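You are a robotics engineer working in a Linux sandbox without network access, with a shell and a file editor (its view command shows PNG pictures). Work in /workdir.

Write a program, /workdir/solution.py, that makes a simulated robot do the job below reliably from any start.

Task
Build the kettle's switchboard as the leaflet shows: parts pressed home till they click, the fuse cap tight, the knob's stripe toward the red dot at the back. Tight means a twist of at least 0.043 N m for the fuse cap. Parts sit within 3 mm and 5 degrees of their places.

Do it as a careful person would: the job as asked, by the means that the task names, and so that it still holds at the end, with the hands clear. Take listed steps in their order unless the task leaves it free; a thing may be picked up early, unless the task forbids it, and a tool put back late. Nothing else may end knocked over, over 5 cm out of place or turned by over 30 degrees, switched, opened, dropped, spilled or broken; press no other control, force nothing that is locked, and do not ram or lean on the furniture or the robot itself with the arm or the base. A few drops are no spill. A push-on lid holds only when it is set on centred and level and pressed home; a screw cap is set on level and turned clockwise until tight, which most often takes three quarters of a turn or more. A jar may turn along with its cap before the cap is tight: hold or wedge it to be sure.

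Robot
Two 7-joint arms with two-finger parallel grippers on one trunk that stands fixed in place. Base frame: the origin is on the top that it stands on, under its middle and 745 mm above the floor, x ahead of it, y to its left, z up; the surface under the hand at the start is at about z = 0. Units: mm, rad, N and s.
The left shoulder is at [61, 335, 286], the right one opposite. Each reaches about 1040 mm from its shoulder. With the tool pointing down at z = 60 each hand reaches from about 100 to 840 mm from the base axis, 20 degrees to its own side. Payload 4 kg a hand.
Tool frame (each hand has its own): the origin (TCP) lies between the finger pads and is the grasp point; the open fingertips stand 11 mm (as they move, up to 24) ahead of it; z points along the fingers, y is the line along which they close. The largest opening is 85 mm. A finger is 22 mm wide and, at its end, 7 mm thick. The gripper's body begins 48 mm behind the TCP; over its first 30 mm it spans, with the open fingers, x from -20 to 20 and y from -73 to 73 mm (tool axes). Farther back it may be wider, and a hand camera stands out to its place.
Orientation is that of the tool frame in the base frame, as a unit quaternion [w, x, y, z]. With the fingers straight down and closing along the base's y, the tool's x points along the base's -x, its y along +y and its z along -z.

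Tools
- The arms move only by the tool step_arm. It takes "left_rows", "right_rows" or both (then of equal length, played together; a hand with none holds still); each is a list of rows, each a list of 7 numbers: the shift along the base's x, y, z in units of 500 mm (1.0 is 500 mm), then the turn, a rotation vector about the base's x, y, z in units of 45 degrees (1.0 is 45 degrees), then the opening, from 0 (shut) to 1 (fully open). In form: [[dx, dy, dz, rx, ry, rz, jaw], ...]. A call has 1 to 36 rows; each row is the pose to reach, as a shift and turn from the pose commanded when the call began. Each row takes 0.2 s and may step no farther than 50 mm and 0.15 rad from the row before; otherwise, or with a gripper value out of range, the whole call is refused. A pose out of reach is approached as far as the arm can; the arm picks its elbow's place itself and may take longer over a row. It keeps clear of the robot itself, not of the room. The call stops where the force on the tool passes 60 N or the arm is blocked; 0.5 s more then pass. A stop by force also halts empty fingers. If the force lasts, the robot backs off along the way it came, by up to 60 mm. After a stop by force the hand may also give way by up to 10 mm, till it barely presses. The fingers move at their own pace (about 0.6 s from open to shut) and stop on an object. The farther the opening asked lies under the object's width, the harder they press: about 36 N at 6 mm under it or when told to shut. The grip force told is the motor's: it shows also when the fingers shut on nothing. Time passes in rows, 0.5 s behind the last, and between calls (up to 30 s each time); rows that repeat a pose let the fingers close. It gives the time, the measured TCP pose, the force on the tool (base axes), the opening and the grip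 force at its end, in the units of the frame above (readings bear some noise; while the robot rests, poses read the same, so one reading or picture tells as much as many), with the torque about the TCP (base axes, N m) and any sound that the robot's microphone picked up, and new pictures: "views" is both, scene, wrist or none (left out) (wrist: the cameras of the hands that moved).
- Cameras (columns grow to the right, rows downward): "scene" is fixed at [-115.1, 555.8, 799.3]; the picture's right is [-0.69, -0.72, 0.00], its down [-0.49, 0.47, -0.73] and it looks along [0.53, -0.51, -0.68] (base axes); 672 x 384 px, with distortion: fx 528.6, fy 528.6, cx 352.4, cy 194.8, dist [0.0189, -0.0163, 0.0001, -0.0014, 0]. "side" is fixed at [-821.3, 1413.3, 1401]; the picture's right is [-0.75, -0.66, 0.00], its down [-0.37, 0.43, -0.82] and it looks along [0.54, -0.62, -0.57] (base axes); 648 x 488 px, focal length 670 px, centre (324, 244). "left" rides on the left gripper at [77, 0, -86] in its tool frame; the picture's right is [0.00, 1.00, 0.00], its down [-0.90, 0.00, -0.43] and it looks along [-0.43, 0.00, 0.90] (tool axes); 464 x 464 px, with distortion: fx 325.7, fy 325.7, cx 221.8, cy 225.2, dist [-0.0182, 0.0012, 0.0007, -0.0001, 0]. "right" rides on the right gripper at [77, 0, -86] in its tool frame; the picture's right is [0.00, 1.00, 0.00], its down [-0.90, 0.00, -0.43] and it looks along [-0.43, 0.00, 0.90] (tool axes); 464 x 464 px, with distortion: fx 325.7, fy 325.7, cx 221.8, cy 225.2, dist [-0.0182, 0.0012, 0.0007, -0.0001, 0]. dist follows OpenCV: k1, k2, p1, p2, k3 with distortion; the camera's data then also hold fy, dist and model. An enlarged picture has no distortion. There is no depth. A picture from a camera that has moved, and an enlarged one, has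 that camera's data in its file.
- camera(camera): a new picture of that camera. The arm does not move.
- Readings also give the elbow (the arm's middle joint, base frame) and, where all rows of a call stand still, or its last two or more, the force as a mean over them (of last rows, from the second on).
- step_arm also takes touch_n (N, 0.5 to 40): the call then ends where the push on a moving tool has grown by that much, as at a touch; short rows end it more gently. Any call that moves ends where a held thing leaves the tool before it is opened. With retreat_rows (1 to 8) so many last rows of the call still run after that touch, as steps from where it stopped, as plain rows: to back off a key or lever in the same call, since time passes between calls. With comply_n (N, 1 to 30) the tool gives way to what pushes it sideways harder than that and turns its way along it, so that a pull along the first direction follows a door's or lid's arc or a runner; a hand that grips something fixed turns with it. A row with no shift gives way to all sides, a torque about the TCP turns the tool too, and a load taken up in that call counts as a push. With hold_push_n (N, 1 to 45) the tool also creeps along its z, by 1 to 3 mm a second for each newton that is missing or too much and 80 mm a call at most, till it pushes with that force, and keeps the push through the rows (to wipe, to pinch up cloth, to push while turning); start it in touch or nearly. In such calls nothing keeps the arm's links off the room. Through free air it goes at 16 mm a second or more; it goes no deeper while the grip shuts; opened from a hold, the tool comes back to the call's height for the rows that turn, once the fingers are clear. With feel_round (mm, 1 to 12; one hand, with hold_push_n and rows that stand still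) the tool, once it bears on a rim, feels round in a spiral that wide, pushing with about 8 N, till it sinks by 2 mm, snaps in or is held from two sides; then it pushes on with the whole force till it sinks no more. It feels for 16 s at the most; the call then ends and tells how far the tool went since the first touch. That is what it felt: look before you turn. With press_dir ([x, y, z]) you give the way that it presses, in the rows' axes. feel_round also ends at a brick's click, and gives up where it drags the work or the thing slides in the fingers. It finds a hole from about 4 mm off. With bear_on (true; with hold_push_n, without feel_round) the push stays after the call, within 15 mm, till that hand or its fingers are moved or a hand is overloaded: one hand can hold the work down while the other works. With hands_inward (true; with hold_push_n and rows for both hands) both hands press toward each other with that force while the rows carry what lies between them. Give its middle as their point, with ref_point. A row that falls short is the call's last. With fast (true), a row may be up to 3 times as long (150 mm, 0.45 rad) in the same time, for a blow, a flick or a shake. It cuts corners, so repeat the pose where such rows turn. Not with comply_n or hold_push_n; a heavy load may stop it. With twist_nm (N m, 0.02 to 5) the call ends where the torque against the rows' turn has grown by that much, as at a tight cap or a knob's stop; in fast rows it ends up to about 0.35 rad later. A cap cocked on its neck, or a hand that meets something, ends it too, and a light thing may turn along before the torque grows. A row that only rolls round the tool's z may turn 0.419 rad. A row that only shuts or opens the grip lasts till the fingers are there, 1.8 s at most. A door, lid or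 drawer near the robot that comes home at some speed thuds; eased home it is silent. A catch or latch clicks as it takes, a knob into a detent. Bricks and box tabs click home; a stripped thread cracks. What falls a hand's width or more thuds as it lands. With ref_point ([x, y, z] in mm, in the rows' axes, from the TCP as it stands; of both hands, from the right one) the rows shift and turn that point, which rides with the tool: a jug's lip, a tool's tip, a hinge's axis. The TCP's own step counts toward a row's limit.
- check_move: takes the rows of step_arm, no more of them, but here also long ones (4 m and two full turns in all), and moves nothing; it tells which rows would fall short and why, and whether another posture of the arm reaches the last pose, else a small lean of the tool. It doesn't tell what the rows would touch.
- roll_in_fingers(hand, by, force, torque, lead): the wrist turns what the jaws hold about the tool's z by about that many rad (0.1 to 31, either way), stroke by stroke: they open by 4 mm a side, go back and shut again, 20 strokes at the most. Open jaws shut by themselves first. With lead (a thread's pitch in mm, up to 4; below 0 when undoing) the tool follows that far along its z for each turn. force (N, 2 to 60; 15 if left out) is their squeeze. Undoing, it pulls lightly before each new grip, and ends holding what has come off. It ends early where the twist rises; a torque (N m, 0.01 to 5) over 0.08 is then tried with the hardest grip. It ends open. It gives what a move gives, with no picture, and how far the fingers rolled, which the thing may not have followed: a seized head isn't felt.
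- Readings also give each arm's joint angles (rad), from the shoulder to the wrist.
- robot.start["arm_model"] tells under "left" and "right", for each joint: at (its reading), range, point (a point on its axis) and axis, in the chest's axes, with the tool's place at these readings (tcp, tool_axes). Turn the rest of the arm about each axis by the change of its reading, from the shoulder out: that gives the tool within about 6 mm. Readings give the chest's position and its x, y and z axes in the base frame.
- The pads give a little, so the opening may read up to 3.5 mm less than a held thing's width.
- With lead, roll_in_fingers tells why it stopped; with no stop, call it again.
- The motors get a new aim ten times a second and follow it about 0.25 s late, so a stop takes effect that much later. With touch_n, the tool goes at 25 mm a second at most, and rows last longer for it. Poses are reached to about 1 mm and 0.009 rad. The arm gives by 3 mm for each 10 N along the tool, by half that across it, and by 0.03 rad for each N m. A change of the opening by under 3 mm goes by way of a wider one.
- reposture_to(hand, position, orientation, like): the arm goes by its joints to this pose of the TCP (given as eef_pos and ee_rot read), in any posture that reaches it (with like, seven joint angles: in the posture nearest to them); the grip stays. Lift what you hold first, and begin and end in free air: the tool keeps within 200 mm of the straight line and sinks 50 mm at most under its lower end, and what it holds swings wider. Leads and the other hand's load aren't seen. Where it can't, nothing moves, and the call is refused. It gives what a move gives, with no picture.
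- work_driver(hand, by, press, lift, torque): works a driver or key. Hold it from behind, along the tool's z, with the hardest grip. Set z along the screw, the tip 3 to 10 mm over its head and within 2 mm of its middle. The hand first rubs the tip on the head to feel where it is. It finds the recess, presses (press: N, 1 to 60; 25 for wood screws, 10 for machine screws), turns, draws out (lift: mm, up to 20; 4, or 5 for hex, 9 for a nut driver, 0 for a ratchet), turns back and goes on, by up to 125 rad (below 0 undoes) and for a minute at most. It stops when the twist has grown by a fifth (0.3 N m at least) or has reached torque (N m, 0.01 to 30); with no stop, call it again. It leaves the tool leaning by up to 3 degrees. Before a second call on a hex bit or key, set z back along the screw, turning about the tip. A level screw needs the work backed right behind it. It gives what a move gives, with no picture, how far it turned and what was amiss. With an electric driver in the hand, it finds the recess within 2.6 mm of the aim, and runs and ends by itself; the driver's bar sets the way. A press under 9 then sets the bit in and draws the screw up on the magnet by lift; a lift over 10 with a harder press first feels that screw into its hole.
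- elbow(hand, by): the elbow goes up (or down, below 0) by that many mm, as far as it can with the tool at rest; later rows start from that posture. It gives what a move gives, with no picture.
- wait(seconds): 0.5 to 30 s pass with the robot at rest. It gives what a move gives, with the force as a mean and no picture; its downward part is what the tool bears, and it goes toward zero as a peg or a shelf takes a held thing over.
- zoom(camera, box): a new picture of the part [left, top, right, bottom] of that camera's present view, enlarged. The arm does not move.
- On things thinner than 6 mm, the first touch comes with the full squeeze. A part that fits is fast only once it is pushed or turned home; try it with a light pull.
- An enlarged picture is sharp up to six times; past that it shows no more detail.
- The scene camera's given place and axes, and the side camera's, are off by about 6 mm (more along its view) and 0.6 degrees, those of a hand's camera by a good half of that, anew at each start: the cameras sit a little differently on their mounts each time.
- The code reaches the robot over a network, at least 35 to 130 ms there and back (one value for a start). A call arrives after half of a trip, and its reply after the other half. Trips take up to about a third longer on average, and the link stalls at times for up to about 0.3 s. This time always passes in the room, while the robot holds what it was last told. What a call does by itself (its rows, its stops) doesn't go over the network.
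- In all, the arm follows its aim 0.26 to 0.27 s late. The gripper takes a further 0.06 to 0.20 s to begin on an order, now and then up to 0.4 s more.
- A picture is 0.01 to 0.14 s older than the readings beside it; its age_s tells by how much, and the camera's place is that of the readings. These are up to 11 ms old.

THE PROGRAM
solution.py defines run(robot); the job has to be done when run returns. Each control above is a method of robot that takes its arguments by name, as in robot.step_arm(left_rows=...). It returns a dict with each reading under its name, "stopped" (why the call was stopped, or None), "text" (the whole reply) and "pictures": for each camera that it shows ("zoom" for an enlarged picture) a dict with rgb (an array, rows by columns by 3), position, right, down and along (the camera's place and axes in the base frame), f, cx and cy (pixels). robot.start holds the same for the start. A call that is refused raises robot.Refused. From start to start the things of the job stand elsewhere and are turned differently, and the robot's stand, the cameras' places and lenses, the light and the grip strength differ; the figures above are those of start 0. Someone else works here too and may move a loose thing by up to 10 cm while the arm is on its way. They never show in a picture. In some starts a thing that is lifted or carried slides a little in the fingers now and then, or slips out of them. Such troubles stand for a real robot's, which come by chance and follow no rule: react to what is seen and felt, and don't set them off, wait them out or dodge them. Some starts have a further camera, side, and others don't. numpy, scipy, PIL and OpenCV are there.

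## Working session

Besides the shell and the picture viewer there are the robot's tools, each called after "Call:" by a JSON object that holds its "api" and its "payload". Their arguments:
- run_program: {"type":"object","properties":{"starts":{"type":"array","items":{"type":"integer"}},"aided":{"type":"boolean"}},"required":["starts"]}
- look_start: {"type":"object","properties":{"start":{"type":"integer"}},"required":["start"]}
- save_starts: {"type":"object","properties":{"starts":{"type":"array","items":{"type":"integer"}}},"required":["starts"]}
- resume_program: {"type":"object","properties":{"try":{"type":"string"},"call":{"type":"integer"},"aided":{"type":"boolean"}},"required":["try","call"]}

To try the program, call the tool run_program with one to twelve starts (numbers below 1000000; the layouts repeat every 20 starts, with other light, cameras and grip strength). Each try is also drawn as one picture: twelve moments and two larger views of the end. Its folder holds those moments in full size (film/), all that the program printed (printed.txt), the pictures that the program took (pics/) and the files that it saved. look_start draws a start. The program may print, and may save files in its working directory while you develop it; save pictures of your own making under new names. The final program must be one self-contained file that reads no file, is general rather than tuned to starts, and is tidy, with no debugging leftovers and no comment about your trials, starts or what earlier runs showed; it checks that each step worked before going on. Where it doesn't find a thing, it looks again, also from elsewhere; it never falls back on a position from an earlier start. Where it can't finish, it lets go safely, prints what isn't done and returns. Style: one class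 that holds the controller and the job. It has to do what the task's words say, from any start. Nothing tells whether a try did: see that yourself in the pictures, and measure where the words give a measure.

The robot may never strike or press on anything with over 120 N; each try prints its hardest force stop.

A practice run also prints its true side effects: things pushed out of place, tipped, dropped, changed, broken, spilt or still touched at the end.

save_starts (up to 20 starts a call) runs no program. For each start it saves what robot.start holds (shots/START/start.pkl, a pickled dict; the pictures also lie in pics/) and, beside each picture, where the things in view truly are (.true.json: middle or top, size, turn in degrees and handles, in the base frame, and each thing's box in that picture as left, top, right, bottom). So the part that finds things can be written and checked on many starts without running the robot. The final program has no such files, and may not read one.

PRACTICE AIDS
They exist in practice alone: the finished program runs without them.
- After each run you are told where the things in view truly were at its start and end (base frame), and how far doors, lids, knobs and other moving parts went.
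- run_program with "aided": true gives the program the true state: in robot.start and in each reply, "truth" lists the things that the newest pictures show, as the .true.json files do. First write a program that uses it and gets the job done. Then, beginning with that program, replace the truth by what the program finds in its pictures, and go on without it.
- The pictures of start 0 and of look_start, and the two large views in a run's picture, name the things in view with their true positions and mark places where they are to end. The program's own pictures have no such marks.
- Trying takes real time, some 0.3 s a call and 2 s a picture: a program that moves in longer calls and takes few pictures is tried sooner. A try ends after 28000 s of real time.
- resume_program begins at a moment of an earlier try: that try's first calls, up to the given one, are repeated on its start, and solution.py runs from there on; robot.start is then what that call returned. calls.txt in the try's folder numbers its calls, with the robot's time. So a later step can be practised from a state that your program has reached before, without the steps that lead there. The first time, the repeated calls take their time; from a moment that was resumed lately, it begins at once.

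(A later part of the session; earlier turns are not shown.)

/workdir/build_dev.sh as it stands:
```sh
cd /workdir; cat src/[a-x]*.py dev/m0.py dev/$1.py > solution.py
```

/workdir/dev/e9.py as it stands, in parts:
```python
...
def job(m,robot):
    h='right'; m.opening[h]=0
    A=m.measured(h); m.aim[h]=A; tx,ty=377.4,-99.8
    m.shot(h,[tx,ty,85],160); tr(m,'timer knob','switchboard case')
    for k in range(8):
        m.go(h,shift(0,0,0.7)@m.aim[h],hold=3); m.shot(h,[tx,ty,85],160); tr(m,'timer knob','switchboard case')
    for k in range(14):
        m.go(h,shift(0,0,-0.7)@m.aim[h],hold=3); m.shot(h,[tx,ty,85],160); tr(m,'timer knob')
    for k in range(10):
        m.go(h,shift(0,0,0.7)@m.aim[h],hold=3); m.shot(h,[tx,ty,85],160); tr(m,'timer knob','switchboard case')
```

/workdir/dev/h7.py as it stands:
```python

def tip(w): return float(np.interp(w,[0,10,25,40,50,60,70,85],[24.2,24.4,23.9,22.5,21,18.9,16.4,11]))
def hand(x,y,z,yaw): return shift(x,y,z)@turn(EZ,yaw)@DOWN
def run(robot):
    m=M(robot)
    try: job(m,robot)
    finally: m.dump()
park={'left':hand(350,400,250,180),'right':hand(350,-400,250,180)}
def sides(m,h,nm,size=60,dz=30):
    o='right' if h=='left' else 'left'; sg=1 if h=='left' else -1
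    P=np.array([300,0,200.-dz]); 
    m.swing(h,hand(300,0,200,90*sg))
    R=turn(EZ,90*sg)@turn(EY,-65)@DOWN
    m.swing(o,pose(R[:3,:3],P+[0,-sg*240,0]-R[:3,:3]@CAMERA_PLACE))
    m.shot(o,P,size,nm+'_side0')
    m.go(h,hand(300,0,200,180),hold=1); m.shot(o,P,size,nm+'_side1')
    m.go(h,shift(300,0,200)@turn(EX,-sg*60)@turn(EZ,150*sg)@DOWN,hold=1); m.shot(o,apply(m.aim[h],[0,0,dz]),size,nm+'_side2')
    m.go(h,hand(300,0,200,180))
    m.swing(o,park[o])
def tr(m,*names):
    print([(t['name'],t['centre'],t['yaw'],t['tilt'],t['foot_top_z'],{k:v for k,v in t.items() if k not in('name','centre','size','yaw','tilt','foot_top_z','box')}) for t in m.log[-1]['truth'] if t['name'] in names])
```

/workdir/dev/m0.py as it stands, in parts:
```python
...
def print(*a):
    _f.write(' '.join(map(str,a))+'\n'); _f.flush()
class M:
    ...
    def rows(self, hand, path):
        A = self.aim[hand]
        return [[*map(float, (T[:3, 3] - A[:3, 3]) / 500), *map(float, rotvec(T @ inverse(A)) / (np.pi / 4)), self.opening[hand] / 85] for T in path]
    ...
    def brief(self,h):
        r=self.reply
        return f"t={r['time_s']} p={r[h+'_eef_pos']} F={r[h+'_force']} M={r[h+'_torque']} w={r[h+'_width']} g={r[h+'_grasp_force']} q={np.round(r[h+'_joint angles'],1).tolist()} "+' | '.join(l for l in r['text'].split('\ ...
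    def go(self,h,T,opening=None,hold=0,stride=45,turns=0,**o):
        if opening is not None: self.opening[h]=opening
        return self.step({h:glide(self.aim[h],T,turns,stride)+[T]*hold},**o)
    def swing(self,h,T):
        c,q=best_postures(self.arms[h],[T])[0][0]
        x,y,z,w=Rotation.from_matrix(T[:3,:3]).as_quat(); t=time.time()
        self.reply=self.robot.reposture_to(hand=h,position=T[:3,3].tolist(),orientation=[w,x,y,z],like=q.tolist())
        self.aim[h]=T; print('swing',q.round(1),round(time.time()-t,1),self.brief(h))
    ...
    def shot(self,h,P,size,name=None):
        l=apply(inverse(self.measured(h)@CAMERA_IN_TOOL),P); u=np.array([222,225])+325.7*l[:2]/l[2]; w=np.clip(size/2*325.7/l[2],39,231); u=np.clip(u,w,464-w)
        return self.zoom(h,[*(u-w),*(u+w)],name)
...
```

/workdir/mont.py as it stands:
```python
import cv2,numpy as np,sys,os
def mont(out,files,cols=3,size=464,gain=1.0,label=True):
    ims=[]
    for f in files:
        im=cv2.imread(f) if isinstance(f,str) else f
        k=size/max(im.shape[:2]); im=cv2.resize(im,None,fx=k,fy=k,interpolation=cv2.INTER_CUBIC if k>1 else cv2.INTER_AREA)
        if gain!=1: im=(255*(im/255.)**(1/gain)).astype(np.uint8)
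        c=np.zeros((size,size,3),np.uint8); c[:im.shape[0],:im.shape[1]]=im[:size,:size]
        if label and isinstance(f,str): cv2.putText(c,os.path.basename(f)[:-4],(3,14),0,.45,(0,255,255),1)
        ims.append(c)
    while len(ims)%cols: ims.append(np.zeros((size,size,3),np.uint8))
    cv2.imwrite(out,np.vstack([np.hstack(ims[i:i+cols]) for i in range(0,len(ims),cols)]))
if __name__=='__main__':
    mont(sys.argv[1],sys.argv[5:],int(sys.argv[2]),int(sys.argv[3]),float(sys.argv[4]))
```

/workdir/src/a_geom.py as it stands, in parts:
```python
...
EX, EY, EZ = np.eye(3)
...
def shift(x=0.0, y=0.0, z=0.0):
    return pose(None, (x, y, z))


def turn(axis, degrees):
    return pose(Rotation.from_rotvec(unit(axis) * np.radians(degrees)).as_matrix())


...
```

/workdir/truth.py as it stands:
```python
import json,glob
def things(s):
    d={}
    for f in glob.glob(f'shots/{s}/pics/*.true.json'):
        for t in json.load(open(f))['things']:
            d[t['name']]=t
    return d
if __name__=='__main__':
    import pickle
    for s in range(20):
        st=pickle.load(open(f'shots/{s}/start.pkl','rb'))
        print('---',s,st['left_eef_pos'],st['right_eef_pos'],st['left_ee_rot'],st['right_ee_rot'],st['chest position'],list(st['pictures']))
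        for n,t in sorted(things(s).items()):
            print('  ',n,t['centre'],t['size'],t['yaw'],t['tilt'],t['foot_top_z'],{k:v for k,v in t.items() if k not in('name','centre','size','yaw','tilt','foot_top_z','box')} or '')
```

```bash
cd /workdir/runs/013_start0; sed -e 's/ q=\[[^]]*\]//' -e 's/; the commanded pose.*//' log.txt | sed -e "s/'switchboard case'/C/" -e "s/'timer knob'/K/" -e 's/, {}//g' | paste - - | cut -c1-260
```

```text
[(K, [377.0, -100.0, 80.0], -90.0, 1, [72.0, 89.0]), (C, [378.0, -10.0, 34.0], -91.0, 0, [9.0, 59.0])]	right 4.0 t=438.8 p=[378.5, -99.8, 107.4] F=[1.9, 0.3, 0.4] M=[0.0, -0.05, -0.02] w=25.2 g=35.8 
[(K, [377.0, -100.0, 81.0], -90.0, 0, [73.0, 90.0]), (C, [378.0, -10.0, 34.0], -91.0, 0, [9.0, 59.0])]	right 4.1 t=440.4 p=[378.4, -99.8, 108.1] F=[3.3, 0.4, -1.0] M=[-0.02, -0.05, 0.0] w=25.2 g=35.7 
[(K, [377.0, -100.0, 82.0], -90.0, 0, [74.0, 91.0]), (C, [378.0, -10.0, 34.0], -91.0, 0, [9.0, 59.0])]	right 3.9 t=442.0 p=[378.2, -99.7, 109.2] F=[2.1, 0.6, 0.0] M=[-0.01, -0.02, 0.02] w=25.2 g=36.1 
[(K, [377.0, -100.0, 83.0], -90.0, 0, [75.0, 92.0]), (C, [378.0, -10.0, 34.0], -91.0, 0, [9.0, 59.0])]	right 4.2 t=443.6 p=[378.4, -99.6, 109.8] F=[2.2, -1.2, -0.6] M=[-0.01, -0.03, 0.0] w=25.2 g=35.5 
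[(K, [377.0, -100.0, 84.0], -90.0, 1, [75.0, 93.0]), (C, [378.0, -10.0, 34.0], -91.0, 0, [9.0, 59.0])]	right 3.4 t=445.2 p=[378.3, -99.8, 111.2] F=[2.3, -0.1, 0.0] M=[-0.02, -0.03, -0.02] w=25.2 g=35.9 
[(K, [377.0, -100.0, 85.0], -90.0, 0, [76.0, 94.0]), (C, [378.0, -10.0, 34.0], -91.0, 0, [9.0, 59.0])]	right 3.3 t=446.8 p=[378.3, -99.8, 111.3] F=[2.4, 1.0, 0.3] M=[0.01, -0.06, 0.0] w=25.2 g=35.5 
[(K, [376.0, -100.0, 85.0], -90.0, 0, [77.0, 94.0]), (C, [378.0, -10.0, 34.0], -91.0, 0, [9.0, 59.0])]	right 3.6 t=448.4 p=[378.3, -99.9, 111.9] F=[0.6, 0.5, -1.4] M=[0.02, -0.03, 0.01] w=25.2 g=35.0 
[(K, [377.0, -100.0, 86.0], -90.0, 0, [77.0, 95.0]), (C, [378.0, -10.0, 34.0], -91.0, 0, [9.0, 59.0])]	right 3.5 t=450.0 p=[377.9, -99.6, 112.9] F=[2.4, -1.4, -0.6] M=[-0.05, -0.03, 0.01] w=25.2 g=35.7 
[(K, [376.0, -100.0, 87.0], -90.0, 1, [78.0, 96.0]), (C, [378.0, -10.0, 34.0], -91.0, 0, [9.0, 59.0])]	right 3.7 t=451.6 p=[378.2, -99.9, 112.3] F=[2.8, 0.2, -0.1] M=[0.03, -0.09, -0.01] w=25.2 g=35.9 
[(K, [376.0, -100.0, 86.0], -90.0, 1, [78.0, 95.0])]	right 3.5 t=453.2 p=[378.2, -99.9, 111.3] F=[0.3, 0.6, -0.3] M=[0.01, -0.03, -0.03] w=25.2 g=35.6 
[(K, [376.0, -100.0, 85.0], -90.0, 1, [77.0, 94.0])]	right 3.7 t=454.8 p=[378.2, -99.9, 111.3] F=[0.6, -0.1, -0.4] M=[0.02, -0.04, 0.01] w=25.2 g=35.6 
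[(K, [376.0, -100.0, 85.0], -90.0, 1, [77.0, 94.0])]	right 3.7 t=456.4 p=[378.1, -100.3, 110.4] F=[2.2, 2.2, -0.1] M=[0.02, -0.04, 0.0] w=25.2 g=35.1 
[(K, [376.0, -100.0, 84.0], -90.0, 1, [76.0, 93.0])]	right 3.5 t=458.2 p=[378.1, -100.1, 109.3] F=[1.1, 0.5, 0.7] M=[0.05, -0.03, -0.03] w=25.2 g=35.8 
[(K, [376.0, -100.0, 83.0], -90.0, 1, [75.0, 92.0])]	right 4.0 t=460.0 p=[377.9, -99.7, 109.2] F=[2.5, -0.7, -0.2] M=[-0.06, -0.06, 0.03] w=25.2 g=35.7 
[(K, [376.0, -100.0, 83.0], -90.0, 1, [75.0, 92.0])]	right 3.7 t=461.6 p=[378.0, -100.0, 108.4] F=[1.7, 0.1, 0.1] M=[0.01, -0.08, -0.01] w=25.2 g=36.0 
[(K, [376.0, -100.0, 83.0], -90.0, 1, [74.0, 91.0])]	right 4.1 t=463.2 p=[377.8, -99.8, 107.7] F=[2.5, -1.1, 0.4] M=[0.0, -0.07, 0.01] w=25.2 g=35.9 
[(K, [376.0, -100.0, 82.0], -90.0, 1, [73.0, 90.0])]	right 3.3 t=464.8 p=[377.7, -99.8, 107.5] F=[2.7, -0.7, 0.2] M=[-0.03, -0.09, -0.01] w=25.2 g=36.0 
[(K, [376.0, -100.0, 81.0], -90.0, 1, [73.0, 90.0])]	right 3.8 t=466.4 p=[377.9, -99.6, 106.2] F=[3.7, -2.0, -0.2] M=[-0.05, -0.1, 0.0] w=25.2 g=35.5 
[(K, [376.0, -100.0, 80.0], -90.0, 1, [71.0, 89.0])]	right 4.2 t=468.0 p=[377.9, -99.6, 105.9] F=[2.8, -2.1, 1.3] M=[-0.04, -0.06, 0.0] w=25.2 g=35.5 
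[(K, [376.0, -100.0, 80.0], -90.0, 1, [71.0, 89.0])]	right 3.6 t=469.6 p=[378.2, -99.8, 104.7] F=[1.4, -0.3, 2.5] M=[0.04, 0.03, -0.02] w=25.2 g=35.7 heard: snap
[(K, [376.0, -100.0, 79.0], -90.0, 1, [70.0, 88.0])]	right 3.2 t=471.2 p=[378.2, -99.8, 104.7] F=[1.5, -0.6, 3.5] M=[0.03, 0.0, 0.02] w=25.2 g=35.4 
[(K, [376.0, -100.0, 79.0], -90.0, 1, [70.0, 88.0])]	right 3.7 t=472.8 p=[378.1, -99.8, 104.7] F=[1.2, -2.9, 5.6] M=[-0.02, -0.01, -0.02] w=25.2 g=36.0 
[(K, [376.0, -100.0, 79.0], -90.0, 1, [70.0, 88.0])]	right 3.2 t=474.4 p=[378.2, -99.8, 104.7] F=[0.5, -0.6, 3.5] M=[0.05, 0.01, 0.0] w=25.2 g=35.7 
[(K, [376.0, -100.0, 79.0], -90.0, 0, [70.0, 88.0]), (C, [378.0, -10.0, 34.0], -91.0, 0, [9.0, 59.0])]	right 3.7 t=476.0 p=[378.2, -99.8, 104.7] F=[0.0, 0.6, -0.5] M=[0.04, 0.0, 0.03] w=25.2 g=36.6 
[(K, [376.0, -100.0, 79.0], -90.0, 0, [70.0, 88.0]), (C, [378.0, -10.0, 34.0], -91.0, 0, [9.0, 59.0])]	right 3.5 t=477.6 p=[378.2, -99.8, 104.7] F=[-0.3, -0.5, -0.2] M=[0.03, -0.02, 0.0] w=25.2 g=35.5 
[(K, [376.0, -100.0, 79.0], -90.0, 0, [70.0, 88.0]), (C, [378.0, -10.0, 34.0], -91.0, 0, [9.0, 59.0])]	right 3.2 t=479.4 p=[378.2, -99.8, 104.7] F=[0.2, -0.2, 0.4] M=[0.05, 0.0, -0.05] w=25.2 g=35.7 
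[(K, [376.0, -100.0, 79.0], -90.0, 0, [70.0, 88.0]), (C, [378.0, -10.0, 34.0], -91.0, 0, [9.0, 59.0])]	right 3.5 t=481.0 p=[377.7, -99.5, 106.1] F=[-0.1, -0.3, 0.0] M=[-0.01, -0.03, 0.01] w=25.2 g=36.0 heard: pop
[(K, [376.0, -99.0, 80.0], -90.0, 0, [72.0, 89.0]), (C, [378.0, -10.0, 34.0], -91.0, 0, [9.0, 59.0])]	right 2.7 t=482.6 p=[377.6, -99.5, 106.8] F=[0.5, -0.5, -0.5] M=[0.0, -0.01, 0.0] w=25.2 g=35.5 
[(K, [376.0, -99.0, 81.0], -90.0, 0, [72.0, 90.0]), (C, [378.0, -10.0, 34.0], -91.0, 0, [9.0, 59.0])]	right 4.0 t=484.2 p=[377.7, -99.4, 107.7] F=[0.1, -0.4, -0.5] M=[0.01, -0.01, -0.02] w=25.2 g=36.1 
[(K, [376.0, -99.0, 82.0], -90.0, 0, [73.0, 90.0]), (C, [378.0, -10.0, 34.0], -91.0, 0, [9.0, 59.0])]	right 4.4 t=485.9 p=[377.7, -99.4, 108.3] F=[-0.4, -0.2, -1.5] M=[-0.02, -0.03, -0.02] w=25.2 g=35.6 
[(K, [376.0, -99.0, 82.0], -90.0, 0, [74.0, 91.0]), (C, [378.0, -10.0, 34.0], -91.0, 0, [9.0, 59.0])]	right 3.6 t=487.5 p=[377.7, -99.4, 109.2] F=[0.1, -0.6, -0.6] M=[-0.03, -0.01, 0.04] w=25.2 g=36.0 
[(K, [376.0, -99.0, 83.0], -90.0, 1, [75.0, 92.0]), (C, [378.0, -10.0, 34.0], -91.0, 0, [9.0, 59.0])]	right 3.3 t=489.1 p=[377.6, -100.1, 110.0] F=[1.5, 1.3, -0.7] M=[0.03, -0.01, 0.02] w=25.2 g=35.7 
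[(K, [376.0, -100.0, 84.0], -90.0, 1, [75.0, 92.0]), (C, [378.0, -10.0, 34.0], -91.0, 0, [9.0, 59.0])]	
```

```bash
cd /workdir; cp dev/h7.py dev/e10.py; cat >> dev/e10.py <<'EOF'
def prof(m,h,dz,n):
    for k in range(n):
        m.robot_rows=None
        A=shift(0,0,dz)@m.aim[h]
        m.reply=r=m.robot.step_arm(**{h+'_rows':m.rows(h,[A]*4)}); m.aim[h]=A
        print('   cmd %.1f z %.1f F %s M %s'%(A[2,3],r[h+'_eef_pos'][2],r[h+'_force'],r[h+'_torque']),[l for l in r['text'].split('\n') if l.startswith(('heard','stopped'))] or '')
def job(m,robot):
    h='left'; cx=379.3
    for n,y,x in (('white switch',-21.5,379.3),('timer unit',-99.8,378.8),('fuse holder',90.8,380)):
        print('=====',n)
        m.opening[h]=50
        m.swing(h,hand(x,y,130,90)); m.go(h,hand(x,y,85.5,90),stride=15,hold=2); m.go(h,m.aim[h],opening=0,hold=2)
        if n=='white switch':
            prof(m,h,-0.8,6); prof(m,h,0.8,6)
        prof(m,h,0.6,18); m.shot(h,[x,y,70],200); tr(m,n,'switchboard case')
        prof(m,h,-0.7,22); m.shot(h,[x,y,70],200); tr(m,n,'switchboard case')
        m.go(h,m.aim[h],opening=50,hold=2); m.go(h,hand(x,y,130,90))
EOF
sh build_dev.sh e10
```

```text
(no output)
```

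Call:
{"api": "resume_program", "payload": {"try": "010_start0", "call": 86, "aided": true}}

```text
start 0: the program ran to its end; ended at 441 s after 153 calls; force stops 0; side effects: none; picture: runs/014_start0/film.png
truly, at the start (base frame, mm): fuse middle [435.0, 300.0, 27.0], turned -90.0 degrees; fuse holder middle [531.0, 170.0, 19.0], turned -51.0 degrees; pilot lamp middle [224.0, -214.0, 26.0], turned -64.0 degrees; red switch middle [342.0, -228.0, 26.0], turned 14.0 degrees; three-pin socket middle [489.0, 315.0, 25.0], turned 88.0 degrees; white switch middle [198.0, 206.0, 26.0], turned -34.0 degrees; two-pin socket middle [483.0, 385.0, 16.0], turned 70.0 degrees; timer unit middle [443.0, -255.0, 30.0], turned 48.0 degrees; cover frame middle [255.0, -10.0, 24.0], turned -90.0 degrees; fuse cap middle [418.0, 328.0, 20.0], turned -97.0 degrees; timer knob middle [283.0, -394.0, 9.0], turned -89.0 degrees; night light middle [476.0, -362.0, 34.0], turned -108.0 degrees; switchboard case middle [380.0, -10.0, 34.0], turned -90.0 degrees; green work board middle [340.0, -10.0, 14.0], turned -90.0 degrees; leaflet middle [610.0, -110.0, 133.0], turned -90.0 degrees
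truly, at the end (base frame, mm): fuse middle [435.0, 300.0, 27.0], turned -90.0 degrees; fuse holder middle [381.0, 89.0, 58.0], turned -91.0 degrees; pilot lamp middle [381.0, 67.0, 56.0], turned -90.0 degrees; red switch middle [381.0, 44.0, 61.0], turned 90.0 degrees; three-pin socket middle [380.0, 11.0, 55.0], turned -91.0 degrees; white switch middle [380.0, -23.0, 57.0], turned 90.0 degrees; two-pin socket middle [379.0, -57.0, 55.0], turned -91.0 degrees; timer unit middle [379.0, -101.0, 60.0], turned -90.0 degrees; cover frame middle [255.0, -10.0, 24.0], turned -90.0 degrees; fuse cap middle [418.0, 328.0, 20.0], turned -97.0 degrees; timer knob middle [283.0, -394.0, 9.0], turned -89.0 degrees; night light middle [477.0, -362.0, 34.0], turned -108.0 degrees; switchboard case middle [380.0, -11.0, 34.0], turned -91.0 degrees; green work board middle [340.0, -10.0, 14.0], turned -90.0 degrees; leaflet middle [610.0, -111.0, 133.0], turned -90.0 degrees
```

```bash
cd /workdir/runs/014_start0; sed -e 's/ q=\[[^]]*\]//' -e 's/; the commanded pose.*//' log.txt | grep -v '^swing' | grep -vE '^left.*g=[0-9.]+ $' | sed -e 's/, {}//g' -e 's/ M \[[^]]*\]//' -e 's/   cmd//' | cut -c1-160 | paste - - 
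```

```text
===== white switch	left 3.3 t=226.1 p=[378.7, -20.9, 85.4] F=[-2.8, 1.8, 1.6] M=[0.08, 0.08, -0.02] w=40.3 g=35.7 heard: pop
 84.7 z 85.4 F [-3.5, 2.2, 3.9] 	 83.9 z 85.4 F [-2.8, 3.9, 5.7] 
 83.1 z 85.4 F [-2.0, 1.7, 4.5] 	 82.3 z 85.4 F [-2.2, 2.6, 5.7] 
 81.5 z 85.4 F [-1.4, 2.4, 6.7] 	 80.7 z 85.4 F [-3.4, 3.1, 9.1] 
 81.5 z 85.4 F [-1.2, 1.4, 5.0] 	 82.3 z 85.4 F [-1.3, 2.0, 6.7] 
 83.1 z 85.4 F [-1.1, 2.5, 4.4] 	 83.9 z 85.4 F [-1.6, 2.2, 2.6] 
 84.7 z 85.4 F [-3.2, 0.4, 0.0] 	 85.5 z 85.4 F [-2.0, -0.1, -1.4] 
 86.1 z 85.4 F [-2.8, -0.9, -0.9] 	 86.7 z 85.4 F [-1.4, 1.2, -4.6] 
 87.3 z 85.4 F [-1.6, 1.7, -4.6] 	 87.9 z 85.4 F [-2.0, 1.5, -4.5] 
 88.5 z 85.4 F [-2.1, 1.6, -7.2] 	 89.1 z 85.4 F [-1.3, 1.0, -8.0] 
 89.7 z 86.6 F [-0.6, 0.4, -8.5] 	 90.3 z 88.1 F [-0.3, 0.0, -8.9] 
 90.9 z 88.1 F [0.1, -0.4, -8.3] 	 91.5 z 88.3 F [-2.8, 0.8, -7.5] 
 92.1 z 92.3 F [-1.6, 1.3, -1.2] 	 92.7 z 92.3 F [0.3, 0.8, 0.3] 
 93.3 z 92.3 F [-0.6, -0.4, -2.6] 	 93.9 z 93.4 F [-0.6, 0.5, -2.4] 
 94.5 z 93.4 F [-0.3, -0.1, -2.3] 	 95.1 z 93.4 F [-0.2, -0.7, -2.9] 
 95.7 z 94.6 F [0.3, 0.1, -3.0] 	 96.3 z 95.6 F [-1.5, 2.2, -2.6] 
[('white switch', [379.0, -22.0, 66.0], 90.0, 0, [49.0, 83.0]), ('switchboard case', [379.0, -10.0, 34.0], -91.0, 0, [9.0, 59.0])]	 95.6 z 95.6 F [-3.0, 1.3, -1.1] 
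 94.9 z 95.6 F [-3.3, 2.6, 0.9] 	 94.2 z 95.6 F [-3.2, 3.8, 0.7] 
 93.5 z 95.4 F [-3.1, 2.6, 3.3] 	 92.8 z 95.2 F [-2.3, 2.1, 2.5] 
 92.1 z 95.2 F [-1.9, 2.9, 1.9] 	 91.4 z 94.3 F [-2.7, 2.4, 4.1] 
 90.7 z 93.5 F [-2.4, 2.4, 3.8] 	 90.0 z 92.5 F [-2.8, 1.6, 2.1] 
 89.3 z 92.1 F [-2.2, 2.0, 3.3] 	 88.6 z 92.1 F [-3.8, 2.2, 4.0] 
 87.9 z 91.5 F [-2.7, 3.5, 5.9] 	 87.2 z 91.3 F [-4.5, 3.0, 4.8] 
 86.5 z 91.2 F [-3.6, 1.9, 6.7] 	 85.8 z 90.9 F [-2.9, 3.3, 7.9] 
 85.1 z 90.8 F [-3.7, 5.1, 9.8] 	 84.4 z 90.5 F [-3.0, 4.5, 9.5] 
 83.7 z 90.1 F [-4.6, 4.7, 9.9] 	 83.0 z 89.5 F [-4.4, 4.7, 11.9] 
 82.3 z 88.2 F [-3.8, 2.3, 9.9] 	 81.6 z 87.0 F [-4.3, 3.6, 9.8] 
 80.9 z 86.6 F [-1.7, 2.9, 9.6] 	[('white switch', [380.0, -23.0, 57.0], 90.0, 0, [40.0, 74.0]), ('switchboard case', [380.0, -11.0, 34.0], -91.0, 0, [9.0, 59.0])]
===== timer unit	 86.1 z 85.8 F [0.2, -0.3, 0.0] 
 86.7 z 85.9 F [0.7, -1.0, -2.9] 	 87.3 z 85.9 F [0.2, 0.1, -3.2] 
 87.9 z 87.9 F [0.3, -0.3, -0.6] ['heard: pop']	 88.5 z 87.9 F [-0.1, 0.7, 0.6] 
 89.1 z 89.1 F [0.3, -0.3, -0.1] 	 89.7 z 89.9 F [0.2, 0.1, -0.3] 
 90.3 z 89.8 F [0.0, -0.2, -0.2] 	 90.9 z 91.0 F [0.1, -3.0, -0.3] 
 91.5 z 90.9 F [0.6, -0.7, -0.7] 	 92.1 z 91.7 F [0.8, 0.1, -0.8] 
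 92.7 z 92.6 F [0.1, 0.3, 0.0] 	 93.3 z 93.3 F [0.3, 0.4, -1.4] 
 93.9 z 93.8 F [-1.6, -2.8, -1.5] 	 94.5 z 94.0 F [-1.7, -2.4, -0.5] 
 95.1 z 94.6 F [0.3, -1.3, -0.6] 	 95.7 z 95.9 F [0.7, -0.5, -0.1] 
 96.3 z 96.5 F [0.1, -1.2, -0.6] 	[('timer unit', [379.0, -101.0, 71.0], -90.0, 0, [50.0, 92.0]), ('switchboard case', [380.0, -11.0, 34.0], -91.0, 0, [9.0, 59.0])]
 95.6 z 95.3 F [0.5, 0.1, -0.1] 	 94.9 z 95.3 F [0.0, -0.1, -1.3] 
 94.2 z 94.3 F [-0.5, 0.9, -0.8] 	 93.5 z 93.4 F [0.7, 0.0, -0.5] 
 92.8 z 93.4 F [0.5, -2.0, -0.4] 	 92.1 z 91.9 F [-0.1, -0.3, -0.3] 
 91.4 z 91.9 F [-0.2, 0.5, -1.2] 	 90.7 z 90.4 F [0.6, 0.3, -0.5] 
 90.0 z 90.0 F [0.3, -0.4, -0.1] 	 89.3 z 88.8 F [-0.9, 0.2, -1.2] 
 88.6 z 88.7 F [-0.2, -0.8, 0.8] 	 87.9 z 87.6 F [0.2, 0.4, 0.1] 
 87.2 z 87.1 F [0.1, 0.2, 1.1] 	 86.5 z 87.0 F [0.2, 0.0, 2.9] 
 85.8 z 86.0 F [1.8, -1.5, 2.3] ['heard: snap']	 85.1 z 86.0 F [-0.1, -1.4, 2.3] 
 84.4 z 86.0 F [-0.1, 0.1, 4.3] 	 83.7 z 86.0 F [-0.5, 0.2, 3.7] 
 83.0 z 86.0 F [-0.3, 0.4, 6.7] 	 82.3 z 86.0 F [0.6, 0.4, 6.5] 
 81.6 z 86.0 F [-0.8, 1.5, 8.2] 	 80.9 z 86.0 F [-1.3, 1.6, 9.1] 
[('timer unit', [379.0, -101.0, 60.0], -90.0, 0, [39.0, 81.0]), ('switchboard case', [380.0, -11.0, 34.0], -91.0, 0, [9.0, 59.0])]	===== fuse holder
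 86.1 z 87.3 F [1.8, 2.8, 0.6] 	 86.7 z 87.3 F [2.4, 1.8, 0.0] 
 87.3 z 87.3 F [2.7, 1.2, -2.4] 	 87.9 z 87.3 F [3.1, 1.0, -2.3] 
 88.5 z 87.3 F [0.5, -0.8, -6.6] 	 89.1 z 87.3 F [-0.2, -0.2, -5.9] 
 89.7 z 87.3 F [0.7, -0.9, -6.0] 	 90.3 z 88.1 F [0.1, -1.2, -7.9] 
 90.9 z 88.6 F [0.4, -0.7, -7.3] 	 91.5 z 89.3 F [0.2, -1.0, -7.7] 
 92.1 z 90.0 F [0.0, -0.3, -8.0] 	 92.7 z 90.7 F [0.7, -1.6, -7.9] 
 93.3 z 91.1 F [-0.3, -1.2, -8.0] 	 93.9 z 91.1 F [1.0, -1.9, -8.0] 
 94.5 z 91.9 F [0.5, -0.6, -7.5] 	 95.1 z 91.9 F [0.6, -0.4, -8.1] 
 95.7 z 93.0 F [0.4, -1.0, -7.6] 	 96.3 z 93.5 F [0.3, -1.1, -7.2] 
[('fuse holder', [380.0, 89.0, 64.0], -90.0, 0, [45.0, 83.0]), ('switchboard case', [379.0, -11.0, 37.0], -90.0, 1, [9.0, 66.0])]	 95.6 z 93.5 F [0.5, -1.9, -7.9] 
 94.9 z 93.1 F [0.3, -0.3, -8.1] 	 94.2 z 92.3 F [0.3, -0.8, -7.7] 
 93.5 z 91.3 F [0.9, 1.0, -7.0] 	 92.8 z 91.2 F [-0.3, 1.8, -6.3] 
 92.1 z 91.0 F [-0.3, 0.7, -6.9] 	 91.4 z 89.1 F [-0.8, 2.3, -7.1] 
 90.7 z 89.2 F [-0.4, 1.2, -8.1] 	 90.0 z 88.0 F [-0.6, 1.7, -6.9] 
 89.3 z 87.9 F [-0.9, 1.2, -7.7] 	 88.6 z 87.8 F [1.0, 2.6, -5.8] 
 87.9 z 87.8 F [0.2, 3.6, -2.8] 	 87.2 z 87.8 F [0.6, 2.6, -2.7] 
 86.5 z 87.8 F [-0.3, 3.4, 0.4] 	 85.8 z 87.8 F [-0.5, 4.5, 2.8] 
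 85.1 z 87.8 F [-0.6, 3.5, 1.5] 	 84.4 z 87.8 F [-0.7, 4.6, 4.6] 
 83.7 z 87.8 F [-0.9, 3.1, 6.2] 	 83.0 z 87.5 F [-0.9, 3.8, 7.4] 
 82.3 z 87.3 F [-0.6, 3.8, 8.6] 	 81.6 z 87.3 F [-0.2, 3.6, 9.0] 
 80.9 z 87.2 F [-1.5, 4.2, 10.4] 	[('fuse holder', [381.0, 89.0, 58.0], -90.0, 0, [39.0, 77.0]), ('switchboard case', [380.0, -11.0, 34.0], -91.0, 0, [9.0, 59.0])]
```

```bash
cd /workdir; awk '$2>325 && $2<392' runs/012_start0/calls.txt; cp dev/h7.py dev/e11.py; cat >> dev/e11.py <<'EOF'
def job(m,robot):
    h='left'
    print(m.brief(h)); m.opening[h]=0
    m.go(h,m.aim[h],hold=4); P=m.aim[h][:3,3]
    sg=1
    for k in range(60):
        A=m.aim[h]@turn(EZ,4)
        m.reply=r=m.robot.step_arm(**{h+'_rows':m.rows(h,[A]*12)}); m.aim[h]=A
        print(k*4+4,r[h+'_eef_pos'],r[h+'_force'],r[h+'_torque'],round(r[h+'_joint angles'][6],2),[l for l in r['text'].split('\n') if l.startswith(('heard','stopped'))] or '')
        if k%3==2: m.shot(h,P,100); tr(m,'fuse cap')
        if r['stopped'] or 'crack' in r['text']: break
    print(r['text'])
EOF
sh build_dev.sh e11
```

```text
149 326.0 s step_arm
150 328.7 s step_arm
151 328.8 s zoom
152 376.4 s roll_in_fingers
153 376.6 s zoom
154 388.4 s roll_in_fingers
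155 388.5 s zoom
156 389.8 s step_arm
```

Call:
{"api": "resume_program", "payload": {"try": "012_start0", "call": 153, "aided": true}}

```text
start 0: the program ran to its end; ended at 512 s after 81 calls; force stops 0; side effects: sb fuse cap is still touched; picture: runs/015_start0/film.png
truly, at the start (base frame, mm): fuse middle [435.0, 300.0, 27.0], turned -90.0 degrees; fuse holder middle [531.0, 170.0, 19.0], turned -51.0 degrees; pilot lamp middle [224.0, -214.0, 26.0], turned -64.0 degrees; red switch middle [342.0, -228.0, 26.0], turned 14.0 degrees; three-pin socket middle [489.0, 315.0, 25.0], turned 88.0 degrees; white switch middle [198.0, 206.0, 26.0], turned -34.0 degrees; two-pin socket middle [483.0, 385.0, 16.0], turned 70.0 degrees; timer unit middle [443.0, -255.0, 30.0], turned 48.0 degrees; cover frame middle [255.0, -10.0, 24.0], turned -90.0 degrees; fuse cap middle [418.0, 328.0, 20.0], turned -97.0 degrees; timer knob middle [283.0, -394.0, 9.0], turned -89.0 degrees; night light middle [476.0, -362.0, 34.0], turned -108.0 degrees; switchboard case middle [380.0, -10.0, 34.0], turned -90.0 degrees; green work board middle [340.0, -10.0, 14.0], turned -90.0 degrees; leaflet middle [610.0, -110.0, 133.0], turned -90.0 degrees
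truly, at the end (base frame, mm): fuse holder middle [358.0, 93.0, 59.0], turned -87.0 degrees; pilot lamp middle [360.0, 71.0, 56.0], turned -86.0 degrees; red switch middle [362.0, 48.0, 56.0], turned 94.0 degrees; three-pin socket middle [364.0, 14.0, 55.0], turned -86.0 degrees; white switch middle [366.0, -19.0, 56.0], turned 95.0 degrees; two-pin socket middle [368.0, -53.0, 55.0], turned -86.0 degrees; timer unit middle [371.0, -97.0, 60.0], turned -86.0 degrees; cover frame middle [366.0, -8.0, 70.0], turned -86.0 degrees; fuse cap middle [357.0, 93.0, 82.0], turned -50.0 degrees; timer knob middle [283.0, -394.0, 9.0], turned -89.0 degrees; night light middle [476.0, -362.0, 34.0], turned -108.0 degrees; switchboard case middle [365.0, -7.0, 34.0], turned -86.0 degrees; green work board middle [340.0, -10.0, 14.0], turned -90.0 degrees; leaflet middle [610.0, -111.0, 133.0], turned -90.0 degrees
```

```bash
cd /workdir/runs/015_start0; sed -e 's/, {}//g' log.txt | cut -c1-200 | head -100
```

```text
t=376.5 p=[380.1, 90.4, 104.6] F=[0.1, 1.2, 0.0] M=[0.0, -0.01, 0.02] w=31.0 g=0.1 q=[0.1, 0.6, -0.7, 1.9, 0.6, 0.8, 1.4] 3.04 times; it has an f, cx and cy of its own
left 4.7 t=378.4 p=[380.1, 90.4, 104.6] F=[-0.4, 0.1, -0.1] M=[-0.04, 0.0, 0.02] w=19.6 g=35.7 q=[0.1, 0.6, -0.7, 1.9, 0.6, 0.8, 1.4] 
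4 [380.0, 90.5, 104.6] [-0.5, -0.1, 0.2] [0.02, -0.01, 0.05] 1.44 
8 [379.8, 90.6, 104.6] [2.3, -1.1, 0.4] [-0.05, -0.09, 0.06] 1.49 
12 [379.9, 90.5, 104.6] [0.0, 0.4, 0.0] [0.01, -0.04, 0.03] 1.55 
[('fuse cap', [380.0, 91.0, 81.0], -32.0, 1, [70.0, 92.0])]
16 [379.9, 90.5, 104.5] [-0.5, -0.6, 0.1] [0.03, 0.02, 0.03] 1.6 
20 [379.9, 90.5, 104.5] [-0.7, -0.1, 0.5] [-0.01, -0.02, 0.05] 1.66 
24 [379.9, 90.5, 104.5] [-0.4, -0.7, 0.6] [0.0, 0.0, 0.05] 1.71 
[('fuse cap', [380.0, 91.0, 81.0], -44.0, 0, [70.0, 92.0])]
28 [379.9, 90.5, 104.5] [1.4, 0.9, 0.2] [-0.05, 0.02, 0.04] 1.77 
32 [379.8, 90.6, 104.5] [2.8, -1.4, -3.5] [-0.09, -0.11, 0.07] 1.82 
36 [379.6, 90.6, 104.6] [0.3, 0.1, 0.2] [-0.01, 0.03, 0.27] 1.88 
[('fuse cap', [380.0, 91.0, 81.0], -54.0, 0, [70.0, 92.0])]
40 [379.9, 90.6, 104.7] [0.9, 0.0, -0.1] [-0.05, 0.02, 0.23] 1.93 
44 [379.7, 90.6, 104.7] [-0.2, -0.2, -0.3] [-0.03, 0.0, 0.25] 1.99 
48 [379.9, 90.6, 104.8] [0.2, -0.5, -0.2] [0.0, -0.03, 0.2] 2.04 
[('fuse cap', [380.0, 91.0, 81.0], -54.0, 0, [70.0, 92.0])]
52 [379.6, 90.7, 104.9] [-0.4, -0.1, -0.4] [0.01, 0.03, 0.16] 2.1 
56 [380.0, 90.9, 104.9] [-0.1, -0.7, 0.0] [-0.01, 0.01, 0.22] 2.16 
60 [379.6, 90.7, 105.0] [0.6, 2.5, 0.7] [0.11, -0.03, 0.28] 2.21 
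[('fuse cap', [380.0, 91.0, 81.0], -54.0, 0, [70.0, 92.0])]
64 [379.6, 90.7, 105.1] [-1.1, 0.1, -0.2] [0.01, 0.02, 0.3] 2.27 
68 [379.8, 90.6, 105.1] [0.5, -1.1, -0.1] [0.0, -0.01, 0.27] 2.33 
72 [379.8, 90.5, 105.2] [-0.4, 0.3, 0.8] [-0.01, -0.01, 0.26] 2.39 
[('fuse cap', [380.0, 91.0, 81.0], -54.0, 0, [70.0, 92.0])]
76 [380.1, 90.4, 105.3] [-2.8, 1.4, -0.5] [0.07, 0.03, 0.21] 2.45 
80 [380.1, 90.3, 105.3] [0.1, -0.2, -0.5] [-0.03, 0.01, 0.18] 2.51 
84 [380.2, 90.1, 105.3] [0.9, -1.6, 2.7] [-0.01, -0.03, 0.15] 2.57 
[('fuse cap', [380.0, 91.0, 81.0], -54.0, 0, [70.0, 91.0])]
88 [379.6, 90.5, 105.3] [2.4, 0.3, 2.3] [0.0, -0.08, 0.21] 2.62 
92 [379.6, 91.2, 105.4] [0.1, -0.4, 3.7] [-0.01, -0.02, 0.3] 2.68 
96 [379.4, 91.4, 105.3] [0.0, 3.2, 0.3] [0.07, -0.07, 0.32] 2.74 
[('fuse cap', [380.0, 91.0, 81.0], -54.0, 0, [70.0, 91.0])]
100 [379.5, 91.1, 105.3] [2.5, 2.4, 4.1] [0.06, -0.04, 0.27] 2.8 
104 [379.4, 91.5, 105.2] [2.5, 1.9, 0.4] [0.09, -0.15, 0.23] 2.86 
108 [379.3, 91.4, 105.2] [3.4, 1.7, -0.3] [0.04, -0.13, 0.19] 2.92 
[('fuse cap', [379.0, 90.0, 81.0], -54.0, 0, [70.0, 92.0])]
112 [379.3, 91.5, 105.2] [1.5, 0.8, -0.6] [0.01, -0.02, 0.19] 2.98 
116 [379.6, 91.2, 105.2] [-0.2, 0.7, 2.8] [-0.03, -0.01, 0.19] 3.02 
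120 [379.7, 90.9, 105.1] [0.3, 1.6, 3.0] [0.01, 0.03, 0.28] 3.05 
[('fuse cap', [380.0, 91.0, 81.0], -54.0, 0, [70.0, 91.0])]
124 [379.8, 91.0, 105.1] [-0.7, 0.6, 2.6] [0.03, -0.07, 0.32] 3.05 
128 [379.8, 90.8, 105.1] [0.9, 1.6, 3.3] [0.03, -0.03, 0.28] 3.05 
132 [380.0, 91.0, 105.1] [-0.4, 1.2, 2.3] [0.07, -0.02, 0.25] 3.05 
[('fuse cap', [380.0, 90.0, 81.0], -54.0, 0, [70.0, 91.0])]
136 [379.9, 90.8, 105.1] [0.9, -0.2, -0.7] [-0.04, -0.06, 0.2] 3.05 
140 [379.1, 91.0, 105.2] [3.6, 0.2, 1.5] [-0.01, -0.1, 0.18] 3.05 
144 [379.1, 91.0, 105.2] [1.6, -0.6, 2.5] [0.0, -0.11, 0.18] 3.05 
[('fuse cap', [379.0, 90.0, 81.0], -54.0, 1, [70.0, 92.0])]
148 [379.0, 90.9, 105.3] [4.9, 1.8, 1.4] [0.02, -0.09, 0.19] 3.06 
152 [378.5, 91.1, 105.4] [7.8, -0.2, 0.6] [0.01, -0.23, 0.21] 3.06 
156 [378.2, 91.2, 105.5] [9.8, 0.4, 1.4] [0.06, -0.3, 0.2] 3.06 
[('fuse cap', [378.0, 91.0, 81.0], -54.0, 1, [70.0, 92.0])]
160 [376.4, 91.3, 105.5] [8.5, 0.8, 0.7] [-0.02, -0.29, 0.21] 3.05 
164 [375.8, 91.2, 105.4] [8.2, 0.7, 0.1] [0.03, -0.25, 0.21] 3.06 
168 [374.5, 91.2, 105.5] [8.2, 1.3, 0.8] [0.02, -0.22, 0.19] 3.05 
[('fuse cap', [375.0, 91.0, 81.0], -53.0, 2, [70.0, 92.0])]
172 [373.8, 91.4, 105.6] [8.7, 2.2, 0.8] [0.08, -0.19, 0.15] 3.06 
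176 [372.0, 91.6, 105.7] [7.5, 0.4, -0.2] [0.0, -0.2, 0.14] 3.06 
180 [371.0, 91.5, 105.6] [7.3, 2.0, 1.9] [0.08, -0.22, 0.14] 3.05 
[('fuse cap', [371.0, 91.0, 81.0], -52.0, 2, [70.0, 92.0])]
184 [369.7, 91.8, 105.7] [6.7, 1.5, 0.5] [0.07, -0.16, 0.18] 3.06 
188 [368.8, 91.5, 105.8] [7.5, 2.1, 1.4] [0.0, -0.19, 0.22] 3.06 
192 [368.1, 91.6, 105.7] [8.9, 2.0, 1.2] [0.0, -0.18, 0.22] 3.05 
[('fuse cap', [369.0, 92.0, 81.0], -52.0, 3, [70.0, 93.0])]
196 [367.1, 91.7, 105.8] [8.4, 2.4, 0.7] [0.06, -0.15, 0.21] 3.06 
200 [366.5, 91.6, 105.8] [7.8, 1.7, 1.6] [0.01, -0.26, 0.21] 3.06 
204 [364.9, 92.0, 105.6] [8.9, 2.3, 0.7] [0.07, -0.21, 0.22] 3.06 
[('fuse cap', [366.0, 92.0, 82.0], -51.0, 3, [70.0, 93.0])]
208 [363.7, 91.8, 106.0] [6.7, 2.1, 0.3] [0.05, -0.24, 0.25] 3.05 
212 [363.2, 91.7, 106.0] [8.2, 2.2, 1.3] [0.01, -0.22, 0.24] 3.06 
216 [361.8, 92.1, 105.7] [7.8, 2.9, 0.0] [0.03, 0.23, 0.28] 3.05 
[('fuse cap', [363.0, 92.0, 82.0], -50.0, 3, [70.0, 93.0])]
220 [361.1, 92.1, 106.1] [8.5, 3.0, 1.4] [0.0, -0.18, 0.23] 3.06 
224 [359.5, 91.8, 106.0] [6.3, 3.2, 1.3] [0.03, -0.2, 0.26] 3.06 
228 [359.1, 91.9, 106.0] [8.0, 1.8, 1.4] [0.08, -0.16, 0.27] 3.06 
[('fuse cap', [360.0, 93.0, 82.0], -50.0, 3, [70.0, 93.0])]
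232 [357.9, 91.7, 106.1] [7.6, 3.2, 1.0] [0.04, -0.2, 0.26] 3.06 
236 [356.4, 91.7, 106.1] [6.9, 3.5, 1.9] [0.07, -0.18, 0.27] 3.05 
240 [355.5, 92.0, 106.0] [9.2, 2.5, 1.5] [0.05, -0.15, 0.29] 3.05 
[('fuse cap', [357.0, 93.0, 82.0], -50.0, 3, [70.0, 93.0])]
time_s: 512.1
left_eef_pos: [355.5, 92.0, 106.0]
left_ee_rot: [0.012, 0.837, 0.546, 0.023]
left_force: [9.2, 2.5, 1.5]
left_torque: [0.05, -0.15, 0.29]
left_width: 19.6
left_grasp_force: 36.2
left_joint angles: [0.03, 1.616, -2.056, 2.033, 1.433, 2.051, 3.054]
left_elbow: [480.1, 333.2, 274.9]
left hand out of reach, approached as far as the arm can: row 1 (row 1: joint 6, 7 at its end (1 is at the shoulder); short by 1.0 mm and 0.07 rad)
right_eef_pos: [349.7, -400.5, 250.0]
right_ee_rot: [0.0, 1.0, -0.001, 0.001]
right_force: [-0.2, -0.2, -0.3]
right_torque: [0.0, -0.02, 0.0]
right_width: 50.0
right_grasp_force: 0.1
right_joint angles: [-0.283, 0.047, -0.04, 2.009, 0.0, 1.084, 0.239]
right_elbow: [79.5, -340.5, 706.2]
```

```bash
cd /workdir; cat dev/e4.py; ls runs/008_start1; python3 mont.py /tmp/m.png 4 380 1.0 runs/008_start1/s[0-3]*left*.png runs/008_start1/s[0-3]*right*.png runs/008_start10/s[0-3]*right*.png
```

```text
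def run(robot):
    m=M(robot); t=time.time()
    m.step({h:glide(m.aim[h],shift(0,0,max(0,330-m.aim[h][2,3]))@m.aim[h]) for h in HANDS})
    for k,(x,lean,yl,yr) in enumerate([(330,-8,130,-160),(330,-8,350,-430),(235,18,350,-430),(215,18,130,-160)]):
        m.step({h:glide(m.aim[h],camera_at(x,y,420,lean)) for h,y in zip(HANDS,(yl,yr))})
        for h in HANDS: m.zoom(h,name=f's{k}{h}')
    print([e['dt'] for e in m.log],time.time()-t)
    m.dump()
calls.txt
film
film.png
log.pkl
pics
printed.txt
s0left.png
s0right.png
s1left.png
s1right.png
s2left.png
s2right.png
s3left.png
s3right.png
solution.py
```

View /tmp/m.png

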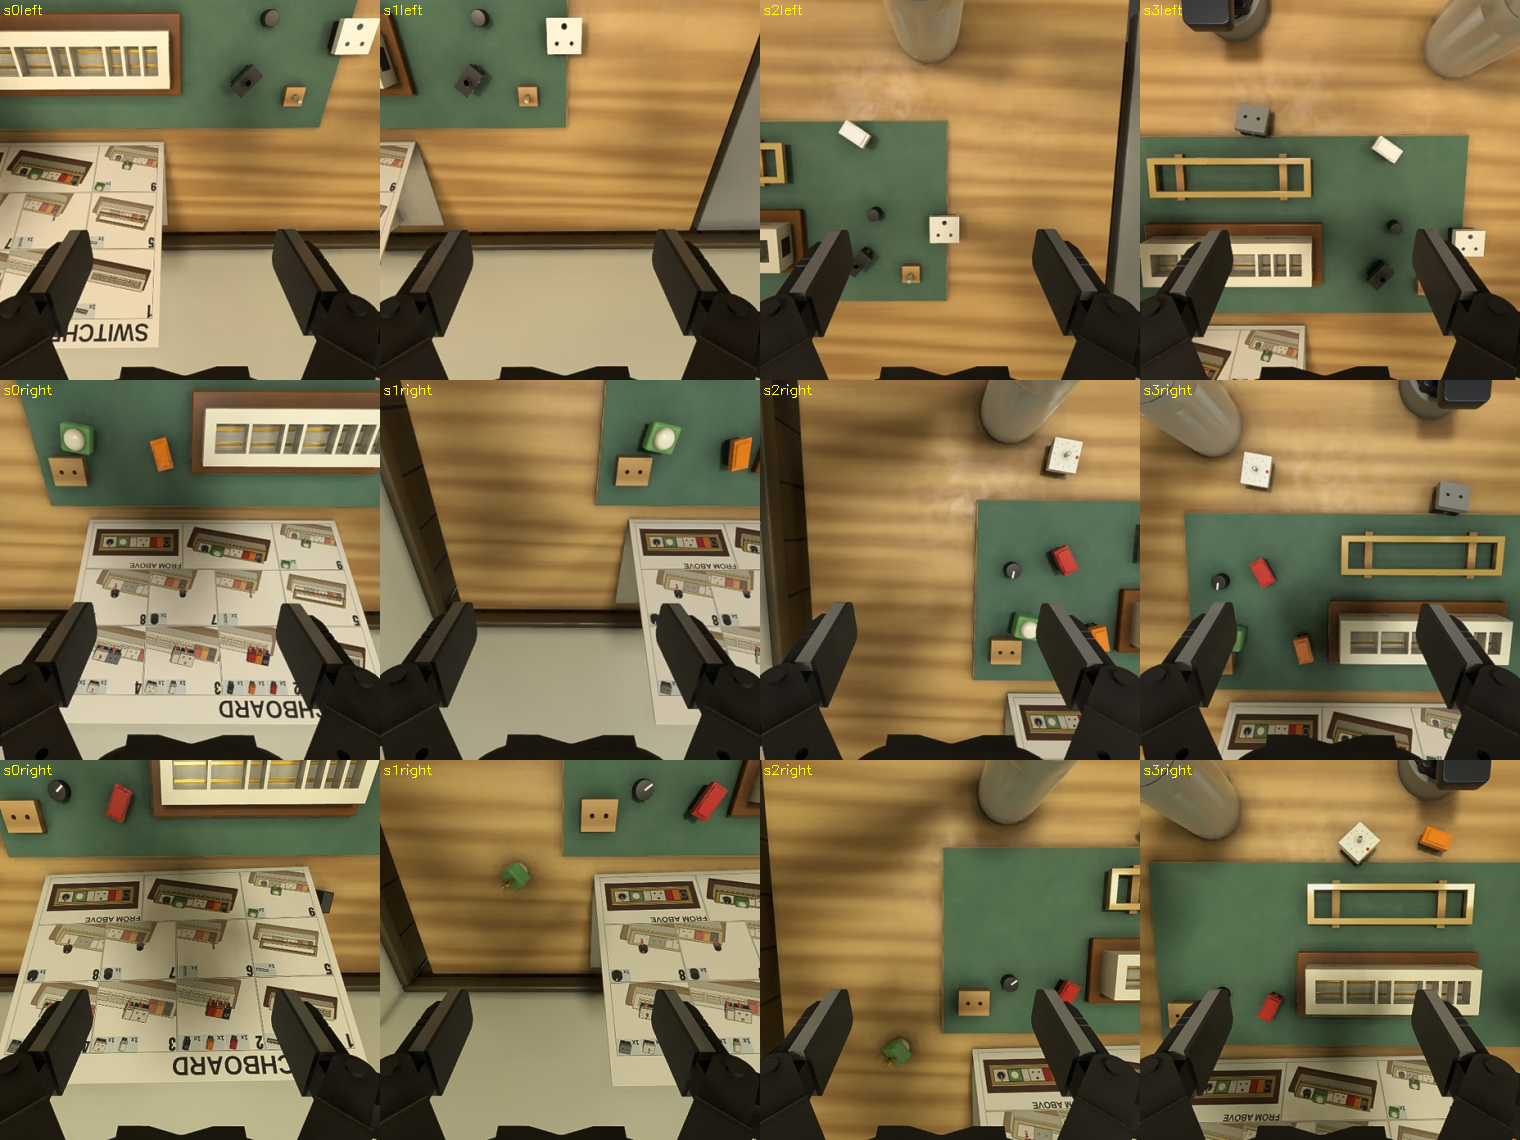

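```bash
cd /workdir; cat > /tmp/p.py <<'EOF'
from truth import *
import numpy as np,cv2
col={'fuse holder':(0,0,0),'pilot lamp':(0,140,255),'red switch':(0,0,220),'three-pin socket':(200,200,0),'white switch':(255,0,255),'two-pin socket':(120,120,120),'timer unit':(255,100,0),'fuse cap':(60,0,120),'timer knob':(0,80,120),'night light':(0,180,0),'fuse':(0,200,200)}
ims=[]
for s in range(20):
    t=things(s); im=np.full((260,380,3),255,np.uint8); k=.29
    P=lambda x,y:(int(190-y*k),int(235-x*k))
    def box(c,sz,yaw,colr,th=1):
        a=np.radians(yaw); R=np.array([[np.cos(a),-np.sin(a)],[np.sin(a),np.cos(a)]])
        pts=[P(*(np.array(c[:2])+R@(np.array([i,j])*np.array(sz[:2])/2))) for i,j in((-1,-1),(1,-1),(1,1),(-1,1))]
        cv2.polylines(im,[np.array(pts)],True,colr,th)
    for n in ('green work board','switchboard case','cover frame','leaflet'):
        if n in t: box(t[n]['centre'],t[n]['size'],t[n]['yaw'],(150,150,150))
    for y in(-335,0,335): cv2.circle(im,P(61 if y else 0,y),int(46*k),(100,100,100),1)
    miss=[]
    for n,c in col.items():
        if n in t:
            box(t[n]['centre'],t[n]['size'],t[n]['yaw'],c,2)
            if t[n]['tilt']>3: cv2.putText(im,str(t[n]['tilt']),P(t[n]['centre'][0]-10,t[n]['centre'][1]-25),0,.4,(0,0,255),1)
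        else: miss.append(n)
    cv2.putText(im,f'{s} '+','.join(miss),(2,12),0,.4,(0,0,0),1); cv2.rectangle(im,(0,0),(379,259),(0,0,0))
    ims.append(im)
cv2.imwrite('/tmp/m.png',np.vstack([np.hstack(ims[i:i+4]) for i in range(0,20,4)]))
EOF
PYTHONPATH=. python3 /tmp/p.py
```

```text
Traceback (most recent call last):
  File "/tmp/p.py", line 2, in <module>
    import numpy as np,cv2
ModuleNotFoundError: No module named 'cv2'
```

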